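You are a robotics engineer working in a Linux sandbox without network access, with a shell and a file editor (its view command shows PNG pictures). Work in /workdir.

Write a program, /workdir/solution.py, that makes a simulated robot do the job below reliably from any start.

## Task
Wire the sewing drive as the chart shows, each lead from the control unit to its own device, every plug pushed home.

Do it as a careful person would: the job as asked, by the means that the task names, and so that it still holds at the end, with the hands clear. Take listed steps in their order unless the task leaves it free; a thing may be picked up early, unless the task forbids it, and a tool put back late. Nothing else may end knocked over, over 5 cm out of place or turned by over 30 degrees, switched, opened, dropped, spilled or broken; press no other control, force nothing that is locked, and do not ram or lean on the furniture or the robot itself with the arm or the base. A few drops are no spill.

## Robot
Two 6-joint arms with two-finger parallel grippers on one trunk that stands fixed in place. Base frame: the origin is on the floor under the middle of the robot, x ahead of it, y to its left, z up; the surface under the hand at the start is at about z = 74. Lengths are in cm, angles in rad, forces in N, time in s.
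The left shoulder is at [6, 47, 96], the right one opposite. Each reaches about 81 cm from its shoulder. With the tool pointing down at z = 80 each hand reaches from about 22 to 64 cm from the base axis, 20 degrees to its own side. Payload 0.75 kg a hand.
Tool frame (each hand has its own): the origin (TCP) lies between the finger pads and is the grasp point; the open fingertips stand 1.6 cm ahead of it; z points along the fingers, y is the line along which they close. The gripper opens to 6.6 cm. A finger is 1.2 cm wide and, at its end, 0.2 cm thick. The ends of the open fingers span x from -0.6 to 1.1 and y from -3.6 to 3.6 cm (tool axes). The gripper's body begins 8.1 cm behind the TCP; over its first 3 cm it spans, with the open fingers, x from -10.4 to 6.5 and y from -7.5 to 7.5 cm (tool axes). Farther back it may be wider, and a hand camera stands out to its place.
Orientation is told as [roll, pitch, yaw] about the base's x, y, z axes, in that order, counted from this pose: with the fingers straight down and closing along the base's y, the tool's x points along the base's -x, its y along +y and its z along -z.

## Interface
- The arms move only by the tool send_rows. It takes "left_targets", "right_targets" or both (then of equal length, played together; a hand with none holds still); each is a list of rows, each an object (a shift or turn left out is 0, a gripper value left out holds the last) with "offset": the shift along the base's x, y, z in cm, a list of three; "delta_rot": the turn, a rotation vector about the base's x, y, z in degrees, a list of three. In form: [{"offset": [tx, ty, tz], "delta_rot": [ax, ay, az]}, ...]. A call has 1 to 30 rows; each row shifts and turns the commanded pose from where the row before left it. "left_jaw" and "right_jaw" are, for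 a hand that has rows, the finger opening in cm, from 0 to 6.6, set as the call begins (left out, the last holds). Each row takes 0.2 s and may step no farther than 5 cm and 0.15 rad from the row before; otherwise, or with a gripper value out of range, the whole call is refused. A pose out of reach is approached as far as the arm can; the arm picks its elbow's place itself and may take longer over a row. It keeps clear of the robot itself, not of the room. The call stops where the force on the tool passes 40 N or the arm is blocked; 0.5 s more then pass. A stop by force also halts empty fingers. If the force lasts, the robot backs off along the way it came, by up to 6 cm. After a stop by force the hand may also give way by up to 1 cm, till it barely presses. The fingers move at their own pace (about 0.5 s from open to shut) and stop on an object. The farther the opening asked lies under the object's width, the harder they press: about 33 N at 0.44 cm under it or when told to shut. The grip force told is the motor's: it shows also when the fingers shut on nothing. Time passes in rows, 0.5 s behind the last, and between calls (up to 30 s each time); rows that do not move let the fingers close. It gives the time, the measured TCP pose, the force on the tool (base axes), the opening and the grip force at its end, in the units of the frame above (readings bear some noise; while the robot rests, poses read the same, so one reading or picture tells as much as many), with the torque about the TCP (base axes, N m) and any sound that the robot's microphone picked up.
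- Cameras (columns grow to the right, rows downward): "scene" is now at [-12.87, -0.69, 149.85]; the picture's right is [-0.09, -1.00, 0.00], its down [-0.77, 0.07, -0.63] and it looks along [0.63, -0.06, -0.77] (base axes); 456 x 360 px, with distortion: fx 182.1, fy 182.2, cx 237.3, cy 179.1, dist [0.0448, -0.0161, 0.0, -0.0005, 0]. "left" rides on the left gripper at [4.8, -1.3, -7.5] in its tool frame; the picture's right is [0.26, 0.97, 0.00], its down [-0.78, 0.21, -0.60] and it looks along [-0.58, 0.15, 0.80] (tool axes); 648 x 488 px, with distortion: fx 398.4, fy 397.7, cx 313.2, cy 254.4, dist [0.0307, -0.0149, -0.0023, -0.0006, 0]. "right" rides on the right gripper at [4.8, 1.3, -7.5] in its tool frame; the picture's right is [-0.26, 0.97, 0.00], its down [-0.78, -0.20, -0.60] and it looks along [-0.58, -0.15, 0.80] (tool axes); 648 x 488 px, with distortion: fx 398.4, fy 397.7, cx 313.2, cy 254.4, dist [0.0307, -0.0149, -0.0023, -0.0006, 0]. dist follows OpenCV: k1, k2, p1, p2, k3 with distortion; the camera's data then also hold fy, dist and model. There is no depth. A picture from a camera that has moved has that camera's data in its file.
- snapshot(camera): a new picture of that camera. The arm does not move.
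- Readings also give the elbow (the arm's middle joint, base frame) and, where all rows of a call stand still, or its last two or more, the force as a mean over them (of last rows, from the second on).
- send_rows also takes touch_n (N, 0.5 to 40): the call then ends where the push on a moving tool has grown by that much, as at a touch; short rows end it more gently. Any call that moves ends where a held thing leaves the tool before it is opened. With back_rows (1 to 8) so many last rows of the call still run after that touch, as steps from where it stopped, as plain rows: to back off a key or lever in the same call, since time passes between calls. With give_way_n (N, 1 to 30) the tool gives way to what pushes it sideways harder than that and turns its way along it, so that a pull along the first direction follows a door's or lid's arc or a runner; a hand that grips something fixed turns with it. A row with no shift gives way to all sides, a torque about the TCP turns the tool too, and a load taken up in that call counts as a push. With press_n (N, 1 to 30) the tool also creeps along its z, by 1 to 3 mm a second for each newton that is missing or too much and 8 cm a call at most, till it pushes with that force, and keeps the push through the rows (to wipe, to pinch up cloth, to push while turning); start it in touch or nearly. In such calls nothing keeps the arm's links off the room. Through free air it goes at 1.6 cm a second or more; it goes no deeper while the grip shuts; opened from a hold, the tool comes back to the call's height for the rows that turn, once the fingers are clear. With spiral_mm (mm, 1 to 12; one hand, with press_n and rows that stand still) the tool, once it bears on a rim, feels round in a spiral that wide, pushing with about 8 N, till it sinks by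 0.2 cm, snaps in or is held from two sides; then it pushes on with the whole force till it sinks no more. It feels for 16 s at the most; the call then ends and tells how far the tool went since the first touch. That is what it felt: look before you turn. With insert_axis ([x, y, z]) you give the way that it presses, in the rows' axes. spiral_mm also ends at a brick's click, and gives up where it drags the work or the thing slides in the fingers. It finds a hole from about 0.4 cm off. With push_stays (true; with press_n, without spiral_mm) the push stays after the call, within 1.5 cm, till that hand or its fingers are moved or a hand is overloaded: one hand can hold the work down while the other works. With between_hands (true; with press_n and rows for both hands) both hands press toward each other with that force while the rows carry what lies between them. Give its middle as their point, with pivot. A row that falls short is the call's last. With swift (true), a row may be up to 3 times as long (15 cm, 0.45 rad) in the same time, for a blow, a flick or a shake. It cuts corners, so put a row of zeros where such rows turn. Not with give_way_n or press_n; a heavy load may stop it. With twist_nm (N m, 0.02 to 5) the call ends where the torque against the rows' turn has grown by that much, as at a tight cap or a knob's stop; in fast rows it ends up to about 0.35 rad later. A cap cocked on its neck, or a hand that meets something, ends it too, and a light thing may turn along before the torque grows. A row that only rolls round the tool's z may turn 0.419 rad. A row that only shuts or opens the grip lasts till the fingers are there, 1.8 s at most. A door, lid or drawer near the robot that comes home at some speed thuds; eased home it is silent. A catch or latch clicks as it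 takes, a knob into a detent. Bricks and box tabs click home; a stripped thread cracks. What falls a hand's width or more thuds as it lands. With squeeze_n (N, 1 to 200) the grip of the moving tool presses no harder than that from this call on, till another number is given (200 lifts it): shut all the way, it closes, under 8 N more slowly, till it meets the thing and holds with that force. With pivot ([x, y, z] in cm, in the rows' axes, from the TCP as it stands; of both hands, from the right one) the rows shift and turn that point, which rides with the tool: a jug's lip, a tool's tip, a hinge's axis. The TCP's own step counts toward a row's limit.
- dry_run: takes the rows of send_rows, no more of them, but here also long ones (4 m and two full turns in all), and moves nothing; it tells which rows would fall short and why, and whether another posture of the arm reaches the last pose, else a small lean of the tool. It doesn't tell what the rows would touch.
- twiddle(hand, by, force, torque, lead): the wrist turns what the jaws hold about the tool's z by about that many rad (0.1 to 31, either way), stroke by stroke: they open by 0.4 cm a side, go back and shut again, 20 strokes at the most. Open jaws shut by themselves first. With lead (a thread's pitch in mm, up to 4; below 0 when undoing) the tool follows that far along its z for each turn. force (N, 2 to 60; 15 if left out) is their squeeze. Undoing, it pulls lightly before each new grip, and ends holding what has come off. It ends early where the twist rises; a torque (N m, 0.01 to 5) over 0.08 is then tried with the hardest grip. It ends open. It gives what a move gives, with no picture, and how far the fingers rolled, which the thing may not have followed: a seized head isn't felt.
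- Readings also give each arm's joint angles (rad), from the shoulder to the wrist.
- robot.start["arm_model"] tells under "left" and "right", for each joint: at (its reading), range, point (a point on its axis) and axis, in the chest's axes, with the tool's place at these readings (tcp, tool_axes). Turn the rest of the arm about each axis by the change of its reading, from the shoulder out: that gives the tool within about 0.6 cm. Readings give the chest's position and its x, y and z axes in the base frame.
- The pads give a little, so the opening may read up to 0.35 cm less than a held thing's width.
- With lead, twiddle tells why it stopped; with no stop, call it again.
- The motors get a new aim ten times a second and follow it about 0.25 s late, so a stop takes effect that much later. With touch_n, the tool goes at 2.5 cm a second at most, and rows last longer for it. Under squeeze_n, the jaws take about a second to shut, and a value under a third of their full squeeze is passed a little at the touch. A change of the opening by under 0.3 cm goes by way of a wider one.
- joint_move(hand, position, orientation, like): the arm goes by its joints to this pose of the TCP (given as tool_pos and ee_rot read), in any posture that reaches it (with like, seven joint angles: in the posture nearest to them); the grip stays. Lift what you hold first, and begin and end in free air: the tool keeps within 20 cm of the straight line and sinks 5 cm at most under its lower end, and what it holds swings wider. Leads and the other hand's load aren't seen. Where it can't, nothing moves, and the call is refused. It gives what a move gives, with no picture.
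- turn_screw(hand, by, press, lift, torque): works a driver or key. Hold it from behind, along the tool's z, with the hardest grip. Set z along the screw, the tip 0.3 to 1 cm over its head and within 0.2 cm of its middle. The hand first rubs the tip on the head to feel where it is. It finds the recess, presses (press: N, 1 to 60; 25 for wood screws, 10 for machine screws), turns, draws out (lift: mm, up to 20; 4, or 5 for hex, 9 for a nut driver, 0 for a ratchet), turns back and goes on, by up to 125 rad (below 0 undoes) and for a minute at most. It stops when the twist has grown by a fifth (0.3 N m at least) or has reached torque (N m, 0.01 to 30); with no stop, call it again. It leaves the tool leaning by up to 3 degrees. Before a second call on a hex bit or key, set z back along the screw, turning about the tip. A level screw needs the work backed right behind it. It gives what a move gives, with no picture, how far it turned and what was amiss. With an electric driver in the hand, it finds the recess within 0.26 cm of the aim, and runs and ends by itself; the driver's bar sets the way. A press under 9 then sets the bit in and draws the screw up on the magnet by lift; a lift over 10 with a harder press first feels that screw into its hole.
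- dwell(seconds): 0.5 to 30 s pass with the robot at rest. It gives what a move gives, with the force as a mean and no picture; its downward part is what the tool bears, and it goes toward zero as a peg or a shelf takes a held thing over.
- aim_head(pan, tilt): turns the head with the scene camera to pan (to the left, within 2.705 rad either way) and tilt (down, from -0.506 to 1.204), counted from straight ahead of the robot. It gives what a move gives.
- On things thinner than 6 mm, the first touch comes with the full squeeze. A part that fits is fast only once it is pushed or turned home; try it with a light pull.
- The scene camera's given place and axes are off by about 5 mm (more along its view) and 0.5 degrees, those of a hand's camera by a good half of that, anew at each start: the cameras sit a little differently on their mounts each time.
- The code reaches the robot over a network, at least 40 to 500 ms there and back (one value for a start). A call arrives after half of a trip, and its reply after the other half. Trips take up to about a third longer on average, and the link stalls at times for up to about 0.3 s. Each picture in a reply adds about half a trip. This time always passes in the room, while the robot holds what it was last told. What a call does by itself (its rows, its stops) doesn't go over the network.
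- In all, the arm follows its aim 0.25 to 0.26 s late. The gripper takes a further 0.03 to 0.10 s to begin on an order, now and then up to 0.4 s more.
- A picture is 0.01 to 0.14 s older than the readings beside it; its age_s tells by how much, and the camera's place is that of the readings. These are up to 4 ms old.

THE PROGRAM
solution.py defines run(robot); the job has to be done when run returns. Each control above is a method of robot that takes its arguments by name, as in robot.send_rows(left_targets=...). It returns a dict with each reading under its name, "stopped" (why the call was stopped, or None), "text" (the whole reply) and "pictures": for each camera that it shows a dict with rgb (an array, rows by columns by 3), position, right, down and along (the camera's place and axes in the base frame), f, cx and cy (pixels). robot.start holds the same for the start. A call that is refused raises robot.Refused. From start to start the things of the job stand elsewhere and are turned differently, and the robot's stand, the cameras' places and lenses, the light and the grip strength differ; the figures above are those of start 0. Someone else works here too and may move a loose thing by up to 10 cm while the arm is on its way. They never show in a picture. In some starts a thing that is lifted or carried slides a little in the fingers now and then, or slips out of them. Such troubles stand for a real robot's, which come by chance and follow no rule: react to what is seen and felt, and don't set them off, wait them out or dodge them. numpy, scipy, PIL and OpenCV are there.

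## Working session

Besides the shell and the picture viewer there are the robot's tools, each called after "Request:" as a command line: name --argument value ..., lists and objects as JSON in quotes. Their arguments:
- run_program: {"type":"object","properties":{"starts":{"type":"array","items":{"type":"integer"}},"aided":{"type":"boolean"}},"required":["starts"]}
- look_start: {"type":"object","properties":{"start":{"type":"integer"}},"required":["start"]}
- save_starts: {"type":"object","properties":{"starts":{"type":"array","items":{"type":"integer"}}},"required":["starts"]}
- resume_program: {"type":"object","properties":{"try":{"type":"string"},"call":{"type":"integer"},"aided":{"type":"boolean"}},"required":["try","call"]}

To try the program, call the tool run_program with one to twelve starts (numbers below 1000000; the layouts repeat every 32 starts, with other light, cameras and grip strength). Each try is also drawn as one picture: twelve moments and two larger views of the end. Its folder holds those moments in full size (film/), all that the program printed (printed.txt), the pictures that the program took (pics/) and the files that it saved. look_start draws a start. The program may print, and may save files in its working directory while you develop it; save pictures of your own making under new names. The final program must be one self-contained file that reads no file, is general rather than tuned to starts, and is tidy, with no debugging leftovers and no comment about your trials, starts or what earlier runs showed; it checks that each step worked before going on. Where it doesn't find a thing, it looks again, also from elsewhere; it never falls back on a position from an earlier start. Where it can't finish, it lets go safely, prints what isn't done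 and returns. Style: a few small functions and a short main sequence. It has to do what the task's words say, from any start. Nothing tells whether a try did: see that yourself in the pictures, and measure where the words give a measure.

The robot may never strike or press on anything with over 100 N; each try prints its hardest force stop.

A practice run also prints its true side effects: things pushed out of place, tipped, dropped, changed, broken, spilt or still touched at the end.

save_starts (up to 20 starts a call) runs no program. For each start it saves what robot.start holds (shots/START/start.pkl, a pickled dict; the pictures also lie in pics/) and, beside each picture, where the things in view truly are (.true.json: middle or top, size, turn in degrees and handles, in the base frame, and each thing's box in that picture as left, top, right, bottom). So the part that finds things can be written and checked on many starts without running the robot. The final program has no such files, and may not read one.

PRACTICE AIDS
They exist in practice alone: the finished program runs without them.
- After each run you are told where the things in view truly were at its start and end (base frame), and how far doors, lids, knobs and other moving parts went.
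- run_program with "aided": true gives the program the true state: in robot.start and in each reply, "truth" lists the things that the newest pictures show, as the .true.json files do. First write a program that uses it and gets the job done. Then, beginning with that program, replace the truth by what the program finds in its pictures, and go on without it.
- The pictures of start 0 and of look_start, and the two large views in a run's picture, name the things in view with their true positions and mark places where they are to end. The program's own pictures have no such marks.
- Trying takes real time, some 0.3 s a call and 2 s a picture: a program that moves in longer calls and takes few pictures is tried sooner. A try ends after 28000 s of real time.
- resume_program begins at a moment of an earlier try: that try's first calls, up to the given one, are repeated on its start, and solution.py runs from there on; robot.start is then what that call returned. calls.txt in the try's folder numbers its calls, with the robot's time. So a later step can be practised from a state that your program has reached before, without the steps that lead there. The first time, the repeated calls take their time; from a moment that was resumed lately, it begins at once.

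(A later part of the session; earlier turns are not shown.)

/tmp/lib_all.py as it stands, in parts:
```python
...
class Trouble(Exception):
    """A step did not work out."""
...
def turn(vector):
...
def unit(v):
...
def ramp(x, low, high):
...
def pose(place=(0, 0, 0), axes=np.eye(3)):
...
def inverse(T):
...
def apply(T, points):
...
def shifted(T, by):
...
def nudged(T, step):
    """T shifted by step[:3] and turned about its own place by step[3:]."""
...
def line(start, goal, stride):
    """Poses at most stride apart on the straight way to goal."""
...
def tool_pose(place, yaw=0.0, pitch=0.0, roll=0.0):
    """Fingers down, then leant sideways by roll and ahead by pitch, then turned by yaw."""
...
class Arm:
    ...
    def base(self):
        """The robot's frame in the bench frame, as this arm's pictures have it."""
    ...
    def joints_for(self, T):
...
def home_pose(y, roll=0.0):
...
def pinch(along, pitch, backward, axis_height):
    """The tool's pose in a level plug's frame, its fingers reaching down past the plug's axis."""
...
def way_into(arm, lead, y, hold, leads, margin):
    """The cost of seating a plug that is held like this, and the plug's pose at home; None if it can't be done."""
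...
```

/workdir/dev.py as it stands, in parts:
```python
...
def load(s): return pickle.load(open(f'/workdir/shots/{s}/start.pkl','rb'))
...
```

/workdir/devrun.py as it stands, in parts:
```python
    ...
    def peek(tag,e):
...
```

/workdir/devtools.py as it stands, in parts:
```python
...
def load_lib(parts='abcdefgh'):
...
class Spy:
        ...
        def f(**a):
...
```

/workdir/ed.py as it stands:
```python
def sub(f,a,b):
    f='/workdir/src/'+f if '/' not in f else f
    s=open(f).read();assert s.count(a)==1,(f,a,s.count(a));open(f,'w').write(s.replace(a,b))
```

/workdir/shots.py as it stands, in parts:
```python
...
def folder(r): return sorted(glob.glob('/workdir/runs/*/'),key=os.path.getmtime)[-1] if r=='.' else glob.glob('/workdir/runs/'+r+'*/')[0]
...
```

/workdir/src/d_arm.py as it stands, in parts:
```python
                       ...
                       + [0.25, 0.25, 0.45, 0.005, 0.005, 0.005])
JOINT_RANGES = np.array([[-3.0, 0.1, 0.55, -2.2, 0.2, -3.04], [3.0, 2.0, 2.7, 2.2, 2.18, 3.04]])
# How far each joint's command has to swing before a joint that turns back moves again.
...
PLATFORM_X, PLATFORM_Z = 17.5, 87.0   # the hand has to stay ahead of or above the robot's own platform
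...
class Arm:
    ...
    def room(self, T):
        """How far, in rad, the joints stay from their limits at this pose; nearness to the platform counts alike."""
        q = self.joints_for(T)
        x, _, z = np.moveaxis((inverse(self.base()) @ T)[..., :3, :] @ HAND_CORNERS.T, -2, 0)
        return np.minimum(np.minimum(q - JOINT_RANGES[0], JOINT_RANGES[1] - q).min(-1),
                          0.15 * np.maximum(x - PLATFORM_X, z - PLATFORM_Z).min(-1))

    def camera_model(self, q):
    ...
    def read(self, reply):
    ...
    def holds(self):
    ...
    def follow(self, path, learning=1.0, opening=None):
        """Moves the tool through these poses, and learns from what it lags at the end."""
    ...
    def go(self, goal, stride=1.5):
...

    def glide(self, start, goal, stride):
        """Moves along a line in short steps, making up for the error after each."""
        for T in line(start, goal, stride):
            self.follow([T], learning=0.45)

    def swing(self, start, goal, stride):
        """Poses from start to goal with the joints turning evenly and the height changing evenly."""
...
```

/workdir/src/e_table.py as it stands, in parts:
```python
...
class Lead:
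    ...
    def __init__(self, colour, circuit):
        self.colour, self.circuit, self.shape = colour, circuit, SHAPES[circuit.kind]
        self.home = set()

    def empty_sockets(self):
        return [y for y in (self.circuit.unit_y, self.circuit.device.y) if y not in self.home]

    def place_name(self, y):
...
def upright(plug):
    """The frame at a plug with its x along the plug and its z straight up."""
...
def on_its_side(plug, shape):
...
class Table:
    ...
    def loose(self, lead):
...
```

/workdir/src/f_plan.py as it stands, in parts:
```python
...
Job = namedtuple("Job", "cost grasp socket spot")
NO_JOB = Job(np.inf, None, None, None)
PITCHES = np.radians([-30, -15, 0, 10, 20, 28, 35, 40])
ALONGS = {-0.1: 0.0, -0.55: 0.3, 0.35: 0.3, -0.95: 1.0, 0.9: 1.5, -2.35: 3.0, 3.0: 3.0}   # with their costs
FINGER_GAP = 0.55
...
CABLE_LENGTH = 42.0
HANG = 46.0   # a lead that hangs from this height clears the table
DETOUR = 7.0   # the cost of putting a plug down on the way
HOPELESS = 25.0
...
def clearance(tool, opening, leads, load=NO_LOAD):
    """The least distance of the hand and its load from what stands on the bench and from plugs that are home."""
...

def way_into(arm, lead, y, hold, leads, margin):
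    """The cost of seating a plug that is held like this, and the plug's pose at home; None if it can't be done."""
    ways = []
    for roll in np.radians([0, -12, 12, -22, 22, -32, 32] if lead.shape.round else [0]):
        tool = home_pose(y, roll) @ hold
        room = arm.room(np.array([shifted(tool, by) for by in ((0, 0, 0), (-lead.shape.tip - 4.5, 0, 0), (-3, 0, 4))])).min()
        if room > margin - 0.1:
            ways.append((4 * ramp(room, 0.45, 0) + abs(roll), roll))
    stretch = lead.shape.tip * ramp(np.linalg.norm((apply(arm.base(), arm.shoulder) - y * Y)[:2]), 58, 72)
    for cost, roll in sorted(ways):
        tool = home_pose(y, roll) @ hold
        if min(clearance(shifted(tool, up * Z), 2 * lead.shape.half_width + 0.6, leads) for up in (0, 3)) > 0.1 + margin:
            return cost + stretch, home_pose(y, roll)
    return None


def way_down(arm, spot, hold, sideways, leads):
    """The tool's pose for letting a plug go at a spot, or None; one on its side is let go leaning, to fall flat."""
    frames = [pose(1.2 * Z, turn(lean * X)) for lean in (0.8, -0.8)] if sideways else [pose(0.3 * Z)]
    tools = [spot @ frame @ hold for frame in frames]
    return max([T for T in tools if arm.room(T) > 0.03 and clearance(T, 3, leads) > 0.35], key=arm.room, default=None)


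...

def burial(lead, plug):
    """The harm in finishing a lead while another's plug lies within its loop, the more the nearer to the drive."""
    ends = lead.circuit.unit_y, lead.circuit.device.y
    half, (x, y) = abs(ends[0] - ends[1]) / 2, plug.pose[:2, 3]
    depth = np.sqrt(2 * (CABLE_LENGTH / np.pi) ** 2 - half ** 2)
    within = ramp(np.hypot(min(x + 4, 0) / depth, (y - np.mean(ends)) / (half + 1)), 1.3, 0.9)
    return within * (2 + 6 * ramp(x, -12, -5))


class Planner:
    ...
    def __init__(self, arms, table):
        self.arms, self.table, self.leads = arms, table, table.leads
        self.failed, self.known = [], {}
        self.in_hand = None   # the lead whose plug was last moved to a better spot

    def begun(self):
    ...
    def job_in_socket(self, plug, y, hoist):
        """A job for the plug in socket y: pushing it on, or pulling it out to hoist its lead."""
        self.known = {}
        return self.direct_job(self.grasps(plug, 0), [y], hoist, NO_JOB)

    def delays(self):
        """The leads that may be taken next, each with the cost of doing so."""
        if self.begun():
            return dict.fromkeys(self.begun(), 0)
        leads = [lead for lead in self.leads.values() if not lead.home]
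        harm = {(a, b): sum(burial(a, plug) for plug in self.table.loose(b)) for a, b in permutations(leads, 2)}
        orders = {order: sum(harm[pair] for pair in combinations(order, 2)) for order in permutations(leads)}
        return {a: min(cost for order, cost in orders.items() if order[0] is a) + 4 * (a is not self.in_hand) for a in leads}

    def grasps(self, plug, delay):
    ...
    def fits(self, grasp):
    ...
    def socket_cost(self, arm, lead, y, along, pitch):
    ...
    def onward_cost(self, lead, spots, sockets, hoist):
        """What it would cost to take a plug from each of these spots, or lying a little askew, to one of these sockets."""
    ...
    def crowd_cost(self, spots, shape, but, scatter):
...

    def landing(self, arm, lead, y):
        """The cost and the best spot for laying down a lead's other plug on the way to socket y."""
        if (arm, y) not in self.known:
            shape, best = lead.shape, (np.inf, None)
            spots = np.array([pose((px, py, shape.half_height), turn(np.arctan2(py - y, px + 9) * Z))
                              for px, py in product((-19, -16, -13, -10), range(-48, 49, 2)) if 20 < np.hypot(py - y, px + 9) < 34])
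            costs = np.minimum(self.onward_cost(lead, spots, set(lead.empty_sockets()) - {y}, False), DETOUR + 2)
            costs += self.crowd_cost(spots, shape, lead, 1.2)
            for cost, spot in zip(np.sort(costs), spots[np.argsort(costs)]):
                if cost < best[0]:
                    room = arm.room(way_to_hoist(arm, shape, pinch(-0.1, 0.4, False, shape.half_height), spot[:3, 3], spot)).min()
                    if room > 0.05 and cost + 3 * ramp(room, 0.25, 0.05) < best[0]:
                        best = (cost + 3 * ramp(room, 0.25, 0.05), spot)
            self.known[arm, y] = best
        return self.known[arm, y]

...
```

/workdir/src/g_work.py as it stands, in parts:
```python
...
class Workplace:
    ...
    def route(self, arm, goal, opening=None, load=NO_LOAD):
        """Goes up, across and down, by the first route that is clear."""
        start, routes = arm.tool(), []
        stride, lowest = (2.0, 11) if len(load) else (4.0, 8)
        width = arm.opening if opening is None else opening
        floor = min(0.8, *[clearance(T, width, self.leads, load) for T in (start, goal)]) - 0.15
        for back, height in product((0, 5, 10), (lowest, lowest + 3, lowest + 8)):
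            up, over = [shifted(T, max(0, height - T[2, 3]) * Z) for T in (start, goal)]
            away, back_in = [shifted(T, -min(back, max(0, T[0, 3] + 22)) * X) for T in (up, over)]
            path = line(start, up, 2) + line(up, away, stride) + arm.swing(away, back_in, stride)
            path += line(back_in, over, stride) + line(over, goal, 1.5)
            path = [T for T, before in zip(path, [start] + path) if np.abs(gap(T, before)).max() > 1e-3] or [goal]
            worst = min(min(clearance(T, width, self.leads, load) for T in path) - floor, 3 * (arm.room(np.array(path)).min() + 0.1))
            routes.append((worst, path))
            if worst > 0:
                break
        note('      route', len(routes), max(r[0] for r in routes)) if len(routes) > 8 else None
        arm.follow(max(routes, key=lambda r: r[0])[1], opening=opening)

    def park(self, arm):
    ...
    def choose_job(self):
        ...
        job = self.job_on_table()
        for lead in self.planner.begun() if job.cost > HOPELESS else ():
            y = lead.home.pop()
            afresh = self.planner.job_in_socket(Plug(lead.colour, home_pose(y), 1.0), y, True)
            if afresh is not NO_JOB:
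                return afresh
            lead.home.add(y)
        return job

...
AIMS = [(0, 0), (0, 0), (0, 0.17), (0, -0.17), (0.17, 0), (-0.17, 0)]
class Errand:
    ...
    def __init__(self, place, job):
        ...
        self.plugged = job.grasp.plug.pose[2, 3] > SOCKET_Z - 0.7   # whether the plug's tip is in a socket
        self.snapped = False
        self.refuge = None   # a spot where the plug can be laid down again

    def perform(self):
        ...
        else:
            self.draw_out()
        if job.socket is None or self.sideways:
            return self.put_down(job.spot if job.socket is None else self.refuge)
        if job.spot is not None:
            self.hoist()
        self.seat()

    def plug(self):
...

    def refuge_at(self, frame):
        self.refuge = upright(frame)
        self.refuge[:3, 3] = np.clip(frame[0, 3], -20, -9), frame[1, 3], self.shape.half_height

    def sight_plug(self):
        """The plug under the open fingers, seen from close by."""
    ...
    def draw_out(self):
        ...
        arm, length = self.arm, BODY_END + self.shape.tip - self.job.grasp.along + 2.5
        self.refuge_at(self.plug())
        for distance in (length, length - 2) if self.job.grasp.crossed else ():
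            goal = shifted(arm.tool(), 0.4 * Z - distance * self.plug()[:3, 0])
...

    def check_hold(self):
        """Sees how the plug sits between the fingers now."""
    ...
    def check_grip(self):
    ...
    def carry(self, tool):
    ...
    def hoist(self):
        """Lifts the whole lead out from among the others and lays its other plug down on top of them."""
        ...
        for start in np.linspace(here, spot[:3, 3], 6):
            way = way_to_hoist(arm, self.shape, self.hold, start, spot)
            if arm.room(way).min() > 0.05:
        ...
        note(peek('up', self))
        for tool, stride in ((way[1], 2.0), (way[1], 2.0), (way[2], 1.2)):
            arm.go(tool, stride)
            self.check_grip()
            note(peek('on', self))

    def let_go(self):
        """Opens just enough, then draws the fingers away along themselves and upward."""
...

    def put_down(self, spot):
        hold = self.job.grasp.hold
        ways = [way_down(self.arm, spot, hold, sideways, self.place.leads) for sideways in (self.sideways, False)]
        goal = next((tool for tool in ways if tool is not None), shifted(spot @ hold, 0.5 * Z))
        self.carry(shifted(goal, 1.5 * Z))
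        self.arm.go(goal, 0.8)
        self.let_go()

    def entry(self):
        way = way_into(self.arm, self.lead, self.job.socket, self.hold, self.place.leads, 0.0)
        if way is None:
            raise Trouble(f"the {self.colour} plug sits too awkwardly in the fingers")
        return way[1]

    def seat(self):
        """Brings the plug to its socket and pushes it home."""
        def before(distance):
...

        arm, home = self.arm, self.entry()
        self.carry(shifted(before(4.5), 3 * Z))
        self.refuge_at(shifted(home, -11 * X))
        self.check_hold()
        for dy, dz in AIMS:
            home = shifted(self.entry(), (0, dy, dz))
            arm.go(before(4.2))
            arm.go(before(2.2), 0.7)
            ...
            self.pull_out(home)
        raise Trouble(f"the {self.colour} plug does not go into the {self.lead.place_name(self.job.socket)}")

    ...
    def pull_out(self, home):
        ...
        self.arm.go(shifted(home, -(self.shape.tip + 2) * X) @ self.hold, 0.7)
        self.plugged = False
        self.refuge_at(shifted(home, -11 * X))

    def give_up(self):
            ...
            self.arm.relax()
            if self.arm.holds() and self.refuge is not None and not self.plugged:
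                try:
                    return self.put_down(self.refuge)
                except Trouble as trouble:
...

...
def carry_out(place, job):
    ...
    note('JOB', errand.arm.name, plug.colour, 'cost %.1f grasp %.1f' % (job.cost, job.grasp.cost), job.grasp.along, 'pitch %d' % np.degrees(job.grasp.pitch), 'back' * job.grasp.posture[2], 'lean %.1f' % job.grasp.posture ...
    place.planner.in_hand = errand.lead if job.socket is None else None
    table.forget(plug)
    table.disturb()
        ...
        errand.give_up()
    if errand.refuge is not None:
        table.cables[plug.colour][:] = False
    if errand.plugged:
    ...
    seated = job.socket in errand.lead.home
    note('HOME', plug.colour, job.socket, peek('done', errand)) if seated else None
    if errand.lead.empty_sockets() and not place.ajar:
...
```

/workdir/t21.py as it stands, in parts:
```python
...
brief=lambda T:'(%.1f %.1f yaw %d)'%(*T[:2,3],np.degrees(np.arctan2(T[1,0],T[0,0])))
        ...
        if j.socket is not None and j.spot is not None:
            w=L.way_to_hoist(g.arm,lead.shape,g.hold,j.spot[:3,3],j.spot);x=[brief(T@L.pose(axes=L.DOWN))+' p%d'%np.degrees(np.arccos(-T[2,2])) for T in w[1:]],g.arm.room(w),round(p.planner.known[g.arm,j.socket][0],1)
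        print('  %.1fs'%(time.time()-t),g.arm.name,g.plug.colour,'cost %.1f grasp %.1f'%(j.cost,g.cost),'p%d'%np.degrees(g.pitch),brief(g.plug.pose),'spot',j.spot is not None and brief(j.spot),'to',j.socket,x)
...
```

```bash
cd /workdir && cat > t22.py <<'EOF'
from shots import *
import gzip
L=load_lib();L.note=lambda *a:None
p=pickle.load(gzip.open('runs/019_start0/ck_91.pkl','rb'));a=p.arms[1]
s=pickle.load(open('runs/019_start0/shots/0101.pkl','rb'));print(s['q'],a.errors[:6],a.base()[:3,3])
lead=p.leads['white'];hold=L.pinch(-0.1,np.radians(38.6),False,0.75)
for roll in (0,-12,12,-22,22,-32,32):
    T=L.home_pose(-39.5,np.radians(roll))@hold
    print(roll,*[a.joints_for(L.shifted(T,by))[3:] for by in ((-5.4,0,7),(-5.4,0,3),(-5.2,0,0),(-3,0,0),(0,0,0))])
for n in (109,110):
    p=pickle.load(gzip.open('runs/019_start0/ck_%d.pkl'%n,'rb'));a=p.arms[1];print(a.q,a.reply['text'][-900:])
EOF
python t22.py
```

```text
[ 0.45  1.09  2.38 -1.91  0.72  1.92] [-0.    0.01  0.    0.02  0.02  0.08] [-46.74   7.02 -74.13]
0 [-3.    0.08  2.92] [-3.11  0.28  3.02] [-3.13  0.42  3.04] [-3.13  0.37  3.04] [-3.12  0.3   3.03]
-12 [-1.9   0.28  1.83] [-2.37  0.38  2.32] [-2.55  0.48  2.52] [-2.52  0.44  2.47] [-2.45  0.38  2.38]
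12 [ 1.94  0.25 -2.04] [ 2.41  0.37 -2.53] [ 2.58  0.48 -2.72] [ 2.54  0.43 -2.66] [ 2.48  0.38 -2.58]
-22 [-1.74  0.48  1.68] [-2.05  0.54  2.04] [-2.22  0.6   2.24] [-2.19  0.57  2.17] [-2.14  0.52  2.07]
22 [ 1.75  0.46 -1.87] [ 2.07  0.52 -2.23] [ 2.24  0.6  -2.43] [ 2.21  0.56 -2.36] [ 2.15  0.51 -2.26]
-32 [-1.67  0.67  1.62] [-1.88  0.7   1.89] [-2.    0.74  2.05] [-1.99  0.71  1.98] [-1.96  0.68  1.89]
32 [ 1.68  0.65 -1.8 ] [ 1.89  0.69 -2.07] [ 2.01  0.74 -2.24] [ 2.    0.71 -2.17] [ 1.96  0.67 -2.07]
[ 0.08  1.74  2.68 -2.32  0.05  2.28]  43.85, 97.36]
left_ee_rot: [-0.014, 0.042, 0.04]
left_wrist_force: [0.8, 0.5, 0.2]
left_moment: [0.02, -0.03, 0.0]
left_width: 6.61
left_grip_force: 0.1
left_joint angles: [0.138, -0.469, 0.0, 2.316, 0.023, 1.335, 0.173]
left_elbow: [-2.32, 47.84, 125.33]
right_tool_pos: [31.07, -45.77, 86.45]
right_ee_rot: [-0.075, -0.672, 0.14]
right_wrist_force: [-0.6, 3.0, -3.9]
right_moment: [-0.15, -0.2, -0.05]
right_width: 6.57
right_grip_force: 0.0
right_joint angles: [0.079, -0.368, 0.0, 2.871, -2.349, 0.054, 2.302]
right_elbow: [0.75, -47.47, 126.15]
right hand out of reach, approached as far as the arm can: row 3 (row 3: the arm can't take that pose from this posture; short by 2.0 cm and 0.035 rad)
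right joints allow a turn about the tool's z of: [1.047, -2.443]
chest position: [0.01, -0.02, 95.99]
chest axes: [[1.0, 0.0, 0.0], [0.0, 1.0, 0.0], [0.0, 0.0, 1.0]]
head pan, tilt: [-0.087, 0.885]
[ 0.08  1.79  2.67 -1.96  0.03  1.9 ] 85, 97.36]
left_ee_rot: [-0.014, 0.042, 0.04]
left_wrist_force: [0.3, -0.6, 0.4]
left_moment: [-0.01, 0.03, 0.03]
left_width: 6.61
left_grip_force: 0.1
left_joint angles: [0.138, -0.469, 0.0, 2.316, 0.023, 1.335, 0.173]
left_elbow: [-2.32, 47.84, 125.33]
right_tool_pos: [31.43, -45.72, 87.52]
right_ee_rot: [-0.077, -0.701, 0.147]
right_wrist_force: [-2.2, 3.9, -2.1]
right_moment: [-0.19, -0.13, -0.07]
right_width: 6.57
right_grip_force: 0.1
right_joint angles: [0.073, -0.412, 0.0, 2.864, -2.035, 0.033, 1.979]
right_elbow: [-0.4, -47.44, 126.15]
right hand out of reach, approached as far as the arm can: row 1 (row 1: the arm can't take that pose from this posture; short by 1.5 cm and 0.017 rad)
right joints allow a turn about the tool's z of: [2.094, -2.618]
chest position: [0.01, -0.02, 95.99]
chest axes: [[1.0, 0.0, 0.0], [0.0, 1.0, 0.0], [0.0, 0.0, 1.0]]
head pan, tilt: [-0.087, 0.885]
```

```bash
cd /workdir && cat > t22.py <<'EOF'
from shots import *
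import gzip
L=load_lib();L.note=lambda *a:None
p=pickle.load(gzip.open('runs/019_start0/ck_91.pkl','rb'));a=p.arms[1]
lead=p.leads['white'];h0=L.pinch(-0.1,np.radians(40),False,0.75)
for dp,dy in ((0,0),(-1.41,-1.38),(1.41,1.38),(-1.41,1.38),(1.41,-1.38)):
    hold=L.inverse(L.nudged(np.eye(4),np.r_[0.03,0.04,-0.09,np.radians([0,dp,dy])]))@h0
    w=L.way_into(a,lead,-39.5,hold,p.leads,0.0)
    print(dp,dy,w and (w[0],np.degrees(np.arctan2(w[1][2,1],w[1][1,1])),a.joints_for(L.shifted(w[1]@hold,(-5.2,0,0)))))
EOF
python t22.py
```

```text
0 0 (np.float64(3.2152209619041385), np.float64(-32.0), array([ 0.43,  0.95,  2.36, -2.05,  0.76,  2.09]))
-1.41 -1.38 (np.float64(2.6709358319488388), np.float64(32.0), array([-0.38,  0.95,  2.35,  1.99,  0.75, -2.25]))
1.41 1.38 (np.float64(3.440331767932038), np.float64(-32.0), array([ 0.44,  0.93,  2.37, -2.07,  0.8 ,  2.16]))
-1.41 1.38 (np.float64(2.5862834394244927), np.float64(-32.0), array([ 0.44,  0.95,  2.34, -1.98,  0.76,  2.06]))
1.41 -1.38 (np.float64(3.5279794929396755), np.float64(32.0), array([-0.38,  0.93,  2.38,  2.08,  0.81, -2.34]))
```

```bash
cd /workdir && cp -r src src_v3 && cat > /tmp/e1.py <<'EOF'
import sys; sys.path.insert(0,'/workdir')
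from ed import sub
# arm
sub('d_arm.py','JOINT_RANGES = np.array([[-3.0, 0.1, 0.55, -2.2, 0.2, -3.04], [3.0, 2.0, 2.7, 2.2, 2.18, 3.04]])',
 'JOINT_RANGES = np.array([[-3.0, 0.1, 0.55, -2.9, 0.2, -3.04], [3.0, 2.0, 2.7, 2.9, 2.18, 3.04]])')
sub('d_arm.py','''        x, _, z = np.moveaxis((inverse(self.base()) @ T)[..., :3, :] @ HAND_CORNERS.T, -2, 0)
        return np.minimum(np.minimum(q - JOINT_RANGES[0], JOINT_RANGES[1] - q).min(-1),
                          0.15 * np.maximum(x - PLATFORM_X, z - PLATFORM_Z).min(-1))
''','''        free = np.minimum(q - JOINT_RANGES[0], JOINT_RANGES[1] - q)
        free[..., 3] = free[..., 3] * np.sin(q[..., 4]) - 0.1   # a nearly straight wrist rolls far for a small turn
        x, _, z = np.moveaxis((inverse(self.base()) @ T)[..., :3, :] @ HAND_CORNERS.T, -2, 0)
        return np.minimum(free.min(-1), 0.15 * np.maximum(x - PLATFORM_X, z - PLATFORM_Z).min(-1))
''')
sub('d_arm.py','''    def glide(self''','''    def ease(self, goal, count=26):
        """Moves along a line, starting and stopping softly, so that a hanging lead does not swing."""
        start = self.tool()
        self.follow([nudged(start, gap(goal, start) * (1 - np.cos(a)) / 2) for a in np.linspace(0, np.pi, count + 1)[1:]])

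    def glide(self''')
# route
sub('g_work.py','''        for back, height in product((0, 5, 10), (lowest, lowest + 3, lowest + 8)):
            up, over = [shifted(T, max(0, height - T[2, 3]) * Z) for T in (start, goal)]
            away, back_in = [shifted(T, -min(back, max(0, T[0, 3] + 22)) * X) for T in (up, over)]
            path = line(start, up, 2) + line(up, away, stride) + arm.swing(away, back_in, stride)
            path += line(back_in, over, stride) + line(over, goal, 1.5)
            path = [T for T, before in zip(path, [start] + path) if np.abs(gap(T, before)).max() > 1e-3] or [goal]
            worst = min(min(clearance(T, width, self.leads, load) for T in path) - floor, 3 * (arm.room(np.array(path)).min() + 0.1))
            routes.append((worst, path))
            if worst > 0:
                break
        note('      route', len(routes), max(r[0] for r in routes)) if len(routes) > 8 else None
        arm.follow(max(routes, key=lambda r: r[0])[1], opening=opening)
''','''        for back, righting, height in product((0, 5, 10), (0, 0.6), (lowest, lowest + 3, lowest + 8)):
            up, over = [nudged(T, np.r_[max(0, height - T[2, 3]) * Z, righting * np.cross(Z, T[:3, 2])]) for T in (start, goal)]
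            away, back_in = [shifted(T, -min(back, max(0, T[0, 3] + 22)) * X) for T in (up, over)]
            stops = [start, up, away, back_in, over, goal]
            path = [T for leg in zip(stops, stops[1:], (2, stride, stride, stride, 1.5)) for T in arm.swing(*leg)]
            path = [T for T, before in zip(path, [start] + path) if np.abs(gap(T, before)).max() > 1e-3] or [goal]
            harm = max(floor - min(clearance(T, width, self.leads, load) for T in path), 0)
            routes.append((harm + np.maximum(-0.1 - arm.room(np.array(path)), 0).sum(), path))
            if routes[-1][0] == 0:
                break
        note('      route', len(routes), min(r[0] for r in routes)) if len(routes) > 17 else None
        arm.follow(min(routes, key=lambda r: r[0])[1], opening=opening)
''')
# planner
sub('f_plan.py','''HANG = 46.0   # a lead that hangs from this height clears the table
''','''HANG = 47.0   # a lead that hangs from this height clears the table, but for its plug's tip
''')
sub('f_plan.py','''def way_into(arm, lead, y, hold, leads, margin):
    """The cost of seating a plug that is held like this, and the plug's pose at home; None if it can't be done."""
    ways = []
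    for roll in np.radians([0, -12, 12, -22, 22, -32, 32] if lead.shape.round else [0]):
        tool = home_pose(y, roll) @ hold
        room = arm.room(np.array([shifted(tool, by) for by in ((0, 0, 0), (-lead.shape.tip - 4.5, 0, 0), (-3, 0, 4))])).min()
''','''def way_into(arm, lead, y, hold, leads, margin, rolls=ROLLS):
    """The cost of seating a plug that is held like this, and its roll in the socket; None if it can't be done."""
    ways = []
    for roll in rolls if lead.shape.round else [0]:
        tool = home_pose(y, roll) @ hold
        room = arm.room(np.array([shifted(tool, (x, 0, z)) for x, z in product((0, -lead.shape.tip - 4.5), (0, 3))])).min()
''')
sub('f_plan.py','''            return cost + stretch, home_pose(y, roll)''','''            return cost + stretch, roll''')
sub('f_plan.py','''ALONGS = {''','''ROLLS = np.radians([0, -12, 12, -22, 22, -32, 32])
ALONGS = {''')
s=open('/workdir/src/f_plan.py').read()
a=s.index('def way_down');b=s.index('def burial')
s=s[:a]+'''def way_down(spots, hold, lean):
    """The tool's poses for letting a plug go at these spots; one on its side is let go leaning, to fall flat."""
    return spots @ pose((1.2 if lean else 0.3) * Z, turn(lean * X)) @ hold


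def way_to_hoist(arm, shape, hold, sideways, start, spot):
    """Three poses of the tool: a held plug's lead hangs over start, it hangs over the spot, its other plug lies there.

    A flat plug comes to lie flat if the held one's broad way lies across the spot.
    """
    facing = np.arctan2(spot[1, 0], spot[0, 0]) + np.pi / 2 * sideways
    yaws = [facing + np.pi, facing] + ([0, 0.5, -0.5, 1, -1] if shape.round else [])
    places = np.array([start, apply(spot, (BODY_END + shape.tip + 4) * X), apply(spot, -30 * X)])
    places[:, 2] = HANG + shape.tip, HANG + shape.tip, 27
    tools = np.array([[[tool_pose(place, yaw, pitch) for pitch in np.radians(range(20, 96, 15))] for yaw in yaws] for place in places])
    tools = tools @ pose(-apply(inverse(hold), -5 * X))
    room = np.minimum(arm.room(tools), 0.25)
    best = room.max(2).min(0).argmax()
    return tools[range(3), best, room[:, best].argmax(1)]


'''+s[b:]
a=s.index('    def landing')
s=s[:a]+'''    def landing(self, arm, lead, y, sideways=False):
        """The cost and the best spot for laying down a lead's other plug on the way to socket y."""
        if (arm, y, sideways) not in self.known:
            shape, best = lead.shape, (np.inf, None)
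            spots = np.array([pose((px, py, shape.half_height), turn(np.arctan2(py - y, px + 9) * Z))
                              for px, py in product((-17, -14.5, -12, -10), range(-48, 49, 2)) if 20 < np.hypot(py - y, px + 9) < 34])
            costs = np.minimum(self.onward_cost(lead, spots, set(lead.empty_sockets()) - {y}, False), DETOUR + 2)
            costs += self.crowd_cost(spots, shape, lead, 1.2) + 0.3 * np.maximum(np.abs(spots[:, 0, 3] + 13) - 2, 0)
            hold = pinch(-0.1, 0.4, False, shape.half_height)
            for cost, spot in zip(np.sort(costs), spots[np.argsort(costs)]):
                if cost < best[0]:
                    room = arm.room(way_to_hoist(arm, shape, hold, sideways, spot[:3, 3], spot)).min()
                    if room > 0.05 and cost + 3 * ramp(room, 0.25, 0.05) < best[0]:
                        best = (cost + 3 * ramp(room, 0.25, 0.05), spot)
            self.known[arm, y, sideways] = best
        return self.known[arm, y, sideways]

    def direct_job(self, grasps, sockets, hoist, best):
        """The best job with one of these grasps; with one that is not plain, the lead is only hoisted and laid out."""
        for g, y in product(grasps, sockets):
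            lead, spot = self.leads[g.plug.colour], None
            if g.cost < best.cost and (g.plain or hoist):
                cost = g.cost + min(self.socket_cost(g.arm, lead, y, g.along, g.pitch) if g.plain else np.inf,
                                    DETOUR + 5 if hoist else np.inf)
                if hoist and cost < best.cost:
                    extra, spot = self.landing(g.arm, lead, y, on_its_side(g.plug.pose, lead.shape))
                    cost += extra
                if cost < best.cost and self.fits(g):
                    best = Job(cost, g, y, spot)
        return best

    def spots_for(self, plug, ys):
        """Level poses on the table, and what each costs as a stop on this plug's way to a socket."""
        lead = self.leads[plug.colour]
        spots = np.array([pose((x, y, lead.shape.half_height), turn(yaw * Z))
                          for x, y, yaw in product(np.arange(-18, -8, 1.5), ys, np.arange(12) * np.pi / 6)])
        ends = [p.pose for p in self.table.loose(lead) if p is not plug] + [shifted(home_pose(y), -5 * X) for y in lead.home]
        cable = spots[:, :3, 3] - (ends + [plug.pose @ pose(-15 * X)])[0][:3, 3]
        cost = self.onward_cost(lead, spots, lead.empty_sockets(), not lead.home) + self.crowd_cost(spots, lead.shape, plug, 0)
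        cost += (1 + 3 * len(lead.home)) * np.maximum(np.linalg.norm(cable, axis=1) - CABLE_LENGTH + 5, 0)
        cost += 1.5 * (1 - (spots[:, :3, 0] * unit(cable)).sum(1))
        return spots, cost + 0.03 * np.linalg.norm(spots[:, :3, 3] - plug.pose[:3, 3], axis=1)

    def best_spot(self, grasp, lean, spots, costs, limit):
        """The cheapest spot under the limit at which a plug can be let go, with its cost."""
        tools = way_down(spots, grasp.hold, lean)
        costs = costs + 2 * HOPELESS * ramp(grasp.arm.room(tools), 0.15, 0.0)
        for k in np.argsort(costs)[:80]:
            if costs[k] < limit and clearance(tools[k], 3, self.leads) > 0.35:
                return costs[k], spots[k]
        return np.inf, None

    def staging_job(self, grasps, best):
        postures = {}
        for g in grasps:
            if g.cost + DETOUR < best.cost and g.posture not in postures and self.fits(g):
                postures[g.posture] = g
        if postures:
            plug, lead = grasps[0].plug, self.leads[grasps[0].plug.colour]
            spots, costs = self.spots_for(plug, self.arms[0].base()[1, 3] + np.arange(-24, 25, 2))
            lean = lead.lean * on_its_side(plug.pose, lead.shape)
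            costs = costs + DETOUR + 5 * abs(lean) + 2 * lead.setbacks
        for g in postures.values():
            cost, spot = self.best_spot(g, lean, spots, g.cost + costs, best.cost)
            best = best if spot is None else Job(cost, g, None, spot)
        return best

    def refuge(self, grasp, lean, held):
        """A spot near a held plug at which it can be let go."""
        spots, costs = self.spots_for(grasp.plug._replace(pose=held), np.clip(held[1, 3], -38, 38) + np.arange(-10, 11, 2))
        spot = self.best_spot(grasp, lean, spots, costs, np.inf)[1]
        return spots[costs.argmin()] if spot is None else spot
'''
open('/workdir/src/f_plan.py','w').write(s)
sub('f_plan.py','''        return {a: min(cost for order, cost in orders.items() if order[0] is a) + 4 * (a is not self.in_hand) for a in leads}''',
'''        return {a: min(cost for order, cost in orders.items() if order[0] is a) + 4 * (a is not self.in_hand) + a.setbacks
                for a in leads}''')
sub('e_table.py','''        self.home = set()
''','''        self.home = set()
        self.setbacks = 0   # how often it was handled since one of its plugs last went home
        self.lean = 0.85   # how its plug is next tipped over if it lies on its side
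''')
# errand
sub('g_work.py','''        for lead in self.planner.begun() if job.cost > HOPELESS else ():
            y = lead.home.pop()
            afresh = self.planner.job_in_socket(Plug(lead.colour, home_pose(y), 1.0), y, True)
            if afresh is not NO_JOB:
                return afresh
            lead.home.add(y)
''','''        for lead in self.planner.begun():
            if job.cost + 3 * lead.setbacks > HOPELESS:
                y = lead.home.pop()
                afresh = self.planner.job_in_socket(Plug(lead.colour, home_pose(y), 1.0), y, True)
                if afresh is not NO_JOB:
                    return afresh
                lead.home.add(y)
''')
sub('g_work.py','''        self.snapped = False
        self.refuge = None   # a spot where the plug can be laid down again
''','''        self.lifted = self.snapped = False
''')
sub('g_work.py','''        if job.socket is None or self.sideways:
            return self.put_down(job.spot if job.socket is None else self.refuge)
        if job.spot is not None:
            self.hoist()
        self.seat()
''','''        self.lifted = True
        if job.socket is None:
            return self.put_down(job.spot)
        if job.spot is not None:
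            self.hoist()
        way = job.grasp.plain and not self.sideways and way_into(self.arm, self.lead, job.socket, self.hold, self.place.leads, 0.0)
        self.seat(way[1]) if way else self.put_down()
''')
sub('g_work.py','''    def refuge_at(self, frame):
        self.refuge = upright(frame)
        self.refuge[:3, 3] = np.clip(frame[0, 3], -20, -9), frame[1, 3], self.shape.half_height

''','')
sub('g_work.py','''        self.refuge_at(self.plug())
''','')
sub('g_work.py','''            way = way_to_hoist(arm, self.shape, self.hold, start, spot)''','''            way = way_to_hoist(arm, self.shape, self.hold, self.sideways, start, spot)''')
sub('g_work.py','''        for tool, stride in ((way[1], 2.0), (way[1], 2.0), (way[2], 1.2)):
            arm.go(tool, stride)
            self.check_grip()
            note(peek('on', self))
''','''        for tool in way[1:]:
            arm.ease(tool)
            self.check_grip()
        note(peek('on', self))
        self.place.table.plugs.append(Plug(self.colour, spot, 0.0))
''')
sub('g_work.py','''    def put_down(self, spot):
        hold = self.job.grasp.hold
        ways = [way_down(self.arm, spot, hold, sideways, self.place.leads) for sideways in (self.sideways, False)]
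        goal = next((tool for tool in ways if tool is not None), shifted(spot @ hold, 0.5 * Z))
        self.carry(shifted(goal, 1.5 * Z))
        self.arm.go(goal, 0.8)
        self.let_go()

    def entry(self):
        way = way_into(self.arm, self.lead, self.job.socket, self.hold, self.place.leads, 0.0)
        if way is None:
            raise Trouble(f"the {self.colour} plug sits too awkwardly in the fingers")
        return way[1]

    def seat(self):
''','''    def put_down(self, spot=None):
        grasp, lean = self.job.grasp, self.lead.lean * self.sideways
        if spot is None or self.sideways != on_its_side(grasp.plug.pose, self.shape):
            spot = self.place.planner.refuge(grasp, lean, self.plug() if spot is None else spot)
        note('put down', brief(spot), lean)
        goal = way_down(spot, grasp.hold, lean)
        self.carry(shifted(goal, 1.5 * Z))
        self.arm.go(goal, 0.8)
        self.let_go()
        self.lead.lean *= -1 if lean else 1

    def seat(self, roll):
''')
sub('g_work.py','''        arm, home = self.arm, self.entry()
        self.carry(shifted(before(4.5), 3 * Z))
        self.refuge_at(shifted(home, -11 * X))
        self.check_hold()
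        for dy, dz in AIMS:
            home = shifted(self.entry(), (0, dy, dz))
''','''        arm, y = self.arm, self.job.socket
        home = home_pose(y, roll)
        self.carry(shifted(before(4.5), 3 * Z))
        self.check_hold()
        for dy, dz in AIMS:
            if not way_into(arm, self.lead, y, self.hold, self.place.leads, 0.0, [roll]):
                raise Trouble(f"the {self.colour} plug sits too awkwardly in the fingers")
            home = shifted(home_pose(y, roll), (0, dy, dz))
''')
sub('g_work.py','''{self.lead.place_name(self.job.socket)}")''','''{self.lead.place_name(y)}")''')
sub('g_work.py','''        self.plugged = False
        self.refuge_at(shifted(home, -11 * X))
''','''        self.plugged = False
''')
sub('g_work.py','''            if self.arm.holds() and self.refuge is not None and not self.plugged:
                try:
                    return self.put_down(self.refuge)''','''            if self.arm.holds() and self.lifted and not self.plugged:
                try:
                    return self.put_down()''')
sub('g_work.py','''    if errand.refuge is not None:
''','''    if errand.lifted:
''')
sub('g_work.py','''    place.planner.in_hand = errand.lead if job.socket is None else None
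''','')
sub('g_work.py','''    note('HOME',''','''    errand.lead.setbacks = 0 if seated else errand.lead.setbacks + 1
    place.planner.in_hand = errand.lead if errand.lifted else None
    note('HOME',''')
sub('f_plan.py',"# the lead whose plug was last moved to a better spot","# the lead that was moved last, and so lies on top")
EOF
python /tmp/e1.py && sed -i 's/L.way_to_hoist(g.arm,lead.shape,g.hold,j.spot/L.way_to_hoist(g.arm,lead.shape,g.hold,False,j.spot/; s/known\[g.arm,j.socket\]/known[g.arm,j.socket,False]/; s/print(run,.base./[l.__dict__.update(setbacks=0,lean=.85) for l in p.leads.values()];print(run,"base"/' t21.py && python t21.py 019_start0 019_start4 019_start7 | cut -c1-250
```

```text
019_start0 base [-48.55   6.97 -74.08]
  1.6s right white cost 13.9 grasp 12.9 p10 (-9.9 0.2 yaw 50) spot (-14.5 -6.0 yaw 99) to -39.5 (['(-15.8 2.1 yaw 99) p65', '(-10.4 -31.2 yaw 99) p19'], array([0.52, 0.39, 0.51]), np.float64(0.4))
  0.2s right white cost 0.3 grasp 0.1 p20 (-14.5 -6.0 yaw 99) spot False to -8.4 
  2.5s right blue cost 12.2 grasp 4.1 p28 (-5.4 12.0 yaw -120) spot (-15.0 7.0 yaw 180) to None 
  1.2s right blue cost 0.7 grasp 0.6 p0 (-15.0 7.0 yaw 180) spot (-12.0 8.0 yaw 96) to -20.0 (['(-12.6 13.2 yaw -83) p95', '(-9.3 -17.6 yaw 96) p19'], array([0.33, 0.37, 0.65]), np.float64(0.1))
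  0.2s right blue cost 0.1 grasp 0.1 p20 (-12.0 8.0 yaw 96) spot False to 0.0 
  4.2s right red cost 14.0 grasp 4.3 p28 (-18.7 -21.4 yaw 119) spot (-14.5 -16.0 yaw -105) to 4.2 (['(-15.0 -17.9 yaw 74) p20', '(-6.2 14.5 yaw 74) p80'], array([0.43, 0.38, 0.25]), np.float64(9.0))
  0.5s right red cost 8.3 grasp 0.1 p20 (-14.5 -16.0 yaw -105) spot (-18.0 7.0 yaw 180) to None 
  0.2s left red cost 0.3 grasp 0.3 p10 (-18.0 7.0 yaw 180) spot False to 22.5 
  3.0s right yellow cost 15.0 grasp 4.3 p20 (-7.5 -29.1 yaw -100) spot (-16.5 7.0 yaw 59) to None 
  1.6s left yellow cost 2.2 grasp 0.6 p0 (-16.5 7.0 yaw 59) spot (-14.5 8.0 yaw -100) to 37.0 (['(-15.8 1.1 yaw 79) p95', '(-9.7 33.3 yaw -100) p19'], array([0.29, 0.31, 0.67]), np.float64(1.6))
  0.5s left yellow cost 1.6 grasp 0.1 p28 (-14.5 8.0 yaw -100) spot False to 8.4 
  2.4s left green cost 13.3 grasp 4.1 p20 (-15.6 45.0 yaw 100) spot (-18.0 9.0 yaw -59) to None 
  1.8s right green cost 0.9 grasp 0.6 p0 (-18.0 9.0 yaw -59) spot (-14.5 2.0 yaw 99) to -30.5 (['(-15.9 10.2 yaw 99) p80', '(-10.2 -23.4 yaw 99) p19'], array([0.5 , 0.25, 0.56]), np.float64(0.1))
  0.2s right green cost 0.1 grasp 0.1 p20 (-14.5 2.0 yaw 99) spot False to -4.2 
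019_start4 base [-52.69  -7.84 -74.08]
  4.7s right red cost 19.6 grasp 11.3 p28 (-7.0 -10.0 yaw 80) spot (-9.0 0.2 yaw 59) to None 
  1.0s left red cost 8.1 grasp 7.8 p0 (-9.0 0.2 yaw 59) spot (-12.0 -4.0 yaw -96) to 22.5 (['(-12.5 -8.8 yaw 83) p95', '(-9.1 21.6 yaw -96) p19'], array([0.51, 0.34, 0.7 ]), np.float64(0.3))
  0.3s left red cost 0.1 grasp 0.1 p20 (-12.0 -4.0 yaw -96) spot False to 4.2 
  6.9s right white cost 15.7 grasp 13.1 p28 (-19.6 0.5 yaw 59) spot (-14.5 -10.0 yaw 100) to -39.5 (['(-15.8 -3.1 yaw -79) p95', '(-9.8 -35.2 yaw 100) p19'], array([0.27, 0.33, 0.76]), np.float64(2.2))
  0.4s right white cost 1.9 grasp 0.1 p28 (-14.5 -10.0 yaw 100) spot False to -8.4 
  5.5s left blue cost 13.8 grasp 4.3 p35 (-13.2 19.7 yaw -69) spot (-14.5 24.0 yaw 102) to 0.0 (['(-15.1 26.7 yaw -77) p35', '(-7.0 -8.8 yaw -77) p50'], array([0.37, 0.34, 0.44]), np.float64(9.0))
  0.5s left blue cost 9.1 grasp 0.1 p28 (-14.5 24.0 yaw 102) spot (-12.0 -17.8 yaw -59) to None 
  0.2s right blue cost 0.1 grasp 0.1 p20 (-12.0 -17.8 yaw -59) spot False to -20.0 
  5.3s right yellow cost 13.6 grasp 4.1 p20 (-7.8 -42.6 yaw -69) spot (-16.5 -5.8 yaw 59) to None 
  2.3s left yellow cost 0.7 grasp 0.6 p0 (-16.5 -5.8 yaw 59) spot (-12.0 4.0 yaw -95) to 37.0 (['(-12.6 -3.0 yaw 84) p95', '(-9.7 29.7 yaw -95) p19'], array([0.38, 0.48, 0.66]), np.float64(0.1))
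  0.3s left yellow cost 0.1 grasp 0.1 p20 (-12.0 4.0 yaw -95) spot False to 8.4 
  3.0s left green cost 15.4 grasp 4.1 p28 (-9.7 47.7 yaw 100) spot (-14.5 28.0 yaw 99) to -4.2 (['(-11.5 36.4 yaw 0) p19', '(-5.3 -1.6 yaw 0) p35'], array([0.41, 0.27, 0.25]), np.float64(9.0))
  0.7s left green cost 9.2 grasp 0.1 p20 (-14.5 28.0 yaw 99) spot (-18.0 -11.8 yaw 180) to None 
  0.3s right green cost 0.5 grasp 0.3 p10 (-18.0 -11.8 yaw 180) spot False to -30.5 
019_start7 base [-47.75  -2.55 -74.35]
  1.8s left blue cost 15.8 grasp 5.0 p40 (-7.6 22.7 yaw -60) spot (-10.0 20.0 yaw 92) to 0.0 (['(-10.1 22.8 yaw -87) p35', '(-8.3 -13.1 yaw -87) p65'], array([0.46, 0.36, 0.45]), np.float64(10.2))
  0.5s left blue cost 9.0 grasp 0.1 p20 (-10.0 20.0 yaw 92) spot (-9.0 -6.6 yaw -59) to None 
  0.2s right blue cost 0.6 grasp 0.6 p0 (-9.0 -6.6 yaw -59) spot False to -20.0 
  5.1s right yellow cost 12.9 grasp 4.1 p20 (-4.8 -26.4 yaw -50) spot (-9.0 1.4 yaw 59) to None 
  1.7s left yellow cost 0.7 grasp 0.6 p0 (-9.0 1.4 yaw 59) spot (-12.0 12.0 yaw -96) to 37.0 (['(-13.0 3.8 yaw -96) p80', '(-8.9 37.6 yaw -96) p19'], array([0.37, 0.51, 0.57]), np.float64(0.1))
  0.3s left yellow cost 0.1 grasp 0.1 p20 (-12.0 12.0 yaw -96) spot False to 8.4 
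  1.5s right white cost 5.0 grasp 4.1 p28 (-17.1 5.1 yaw 100) spot (-12.0 -42.0 yaw -95) to -8.4 (['(-8.2 -48.4 yaw 0) p19', '(-4.9 -12.1 yaw 0) p19'], array([0.44, 0.43, 0.4 ]), np.float64(0.9))
  0.3s right white cost 0.7 grasp 0.1 p28 (-12.0 -42.0 yaw -95) spot False to -39.5 
  3.6s right red cost 12.2 grasp 4.1 p20 (-19.9 -17.2 yaw 119) spot (-18.0 -4.6 yaw 59) to None 
  0.8s left red cost 0.7 grasp 0.6 p0 (-18.0 -4.6 yaw 59) spot (-14.5 -4.0 yaw -101) to 22.5 (['(-15.5 -8.8 yaw 78) p95', '(-9.3 21.2 yaw -101) p19'], array([0.35, 0.43, 0.68]), np.float64(0.1))
  0.2s left red cost 0.1 grasp 0.1 p20 (-14.5 -4.0 yaw -101) spot False to 4.2 
  2.5s left green cost 15.1 grasp 4.1 p28 (-11.1 42.2 yaw 90) spot (-14.5 28.0 yaw 99) to -4.2 (['(-15.3 32.9 yaw -80) p50', '(-8.8 -5.6 yaw -80) p35'], array([0.37, 0.28, 0.36]), np.float64(9.0))
  0.7s left green cost 8.7 grasp 0.1 p28 (-14.5 28.0 yaw 99) spot (-16.5 -2.6 yaw 150) to None 
  0.3s right green cost 0.5 grasp 0.1 p20 (-16.5 -2.6 yaw 150) spot False to -30.5 
```

```bash
cd /workdir && cat > /tmp/e2.py <<'EOF'
import sys; sys.path.insert(0,'/workdir')
from ed import sub
sub('f_plan.py','''        return self.direct_job(self.grasps(plug, 0), [y], hoist, NO_JOB)''','''        return self.direct_job([g for g in self.grasps(plug, 0) if g.plain], [y], hoist, NO_JOB)''')
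EOF
python /tmp/e2.py; cat > t23.py <<'EOF'
from shots import *
import gzip
L=load_lib();L.note=lambda *a:None
for run in ('019_start0','019_start4','019_start7'):
    d=folder(run);ck=sorted(glob.glob(d+'ck_*.pkl'),key=lambda f:int(f.split('_')[-1][:-4]))[0]
    p=pickle.load(gzip.open(ck,'rb'));p.table.plugs=[]
    for c in p.table.cables.values(): c[:]=False
    for lead in p.leads.values():
        out=[]
        for arm in p.arms:
            for y in lead.empty_sockets():
              for side in (False,True)[:2-lead.shape.round]:
                p.planner.known={}
                sc=min(p.planner.socket_cost(arm,lead,y,-0.1,pi) for pi in L.PITCHES[2:])
                if sc>20: continue
                c,spot=p.planner.landing(arm,lead,y,side)
                if spot is None: out.append('%s %.0f none'%(arm.name[0],y));continue
                hold=L.pinch(-0.1,0.4,False,0.75)
                w=L.way_to_hoist(arm,lead.shape,hold,side,spot[:3,3],spot)
                path=np.array(L.line(w[1],w[2],1.5));q=arm.joints_for(path)
                out.append('%s %.0f%s %.1f+%.1f r%.2f dq%.2f'%(arm.name[0],y,'s'*side,sc,c,arm.room(path).min(),np.abs(np.diff(q,axis=0)).max()))
        print(run[-1],lead.colour,' | '.join(out))
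EOF
python t23.py
```

```text
0 yellow l 8 1.4+0.5 r0.32 dq0.05 | l 37 0.0+1.6 r0.31 dq0.05 | r 8 2.0+9.0 r0.32 dq0.06
0 red l 4 3.2+0.2 r0.31 dq0.05 | l 4s 3.2+0.2 r0.39 dq0.05 | l 22 0.0+4.7 r0.27 dq0.05 | l 22s 0.0+4.1 r0.38 dq0.05 | r 4 0.5+9.0 r0.22 dq0.15 | r 4s 0.5+9.0 r0.37 dq0.05
0 blue r 0 0.0+0.6 r0.42 dq0.05 | r 0s 0.0+0.6 r0.38 dq0.06 | r -20 0.0+0.1 r0.36 dq0.05 | r -20s 0.0+0.1 r0.33 dq0.05
0 green l -4 6.2+7.3 r0.30 dq0.08 | r -4 0.0+0.6 r0.39 dq0.05 | r -30 0.2+0.1 r0.54 dq0.05
0 white r -8 0.0+0.7 r0.34 dq0.05 | r -40 0.6+0.3 r0.38 dq0.04
4 yellow l 8 0.0+0.6 r0.38 dq0.05 | l 37 0.0+0.1 r0.47 dq0.04
4 red l 4 0.0+0.4 r0.30 dq0.05 | l 4s 0.0+0.4 r0.36 dq0.04 | l 22 0.0+0.1 r0.38 dq0.05 | l 22s 0.0+0.1 r0.37 dq0.07
4 blue l 0 0.4+9.0 r0.42 dq0.06 | l 0s 0.4+9.0 r0.39 dq0.04 | r -20 0.0+9.0 r0.32 dq0.05 | r -20s 0.0+9.0 r0.27 dq0.05
4 green l -4 2.3+9.0 r0.37 dq0.05 | r -4 4.2+0.3 r0.28 dq0.05 | r -30 0.2+4.9 r0.39 dq0.08
4 white l -8 2.2+9.0 r0.37 dq0.05 | r -8 1.6+0.5 r0.26 dq0.04 | r -40 0.4+2.2 r0.42 dq0.04
7 yellow l 8 0.0+0.6 r0.36 dq0.05 | l 37 0.0+0.1 r0.54 dq0.04 | r 8 5.7+7.0 r0.23 dq0.09
7 red l 4 0.0+0.6 r0.28 dq0.05 | l 4s 0.0+0.6 r0.43 dq0.05 | l 22 0.0+0.1 r0.42 dq0.05 | l 22s 0.0+0.1 r0.35 dq0.05
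7 blue l 0 0.5+9.0 r0.31 dq0.05 | l 0s 0.5+9.0 r0.34 dq0.05 | r 0 2.9+0.4 r0.41 dq0.05 | r 0s 2.9+0.4 r0.32 dq0.06 | r -20 0.0+3.7 r0.32 dq0.05 | r -20s 0.0+3.5 r0.40 dq0.05
7 green l -4 1.9+9.0 r0.32 dq0.06 | r -4 1.6+0.5 r0.39 dq0.05 | r -30 0.2+1.8 r0.31 dq0.05
7 white l -8 2.0+8.0 r0.24 dq0.10 | r -8 0.0+0.9 r0.38 dq0.05 | r -40 0.6+0.3 r0.37 dq0.04
```

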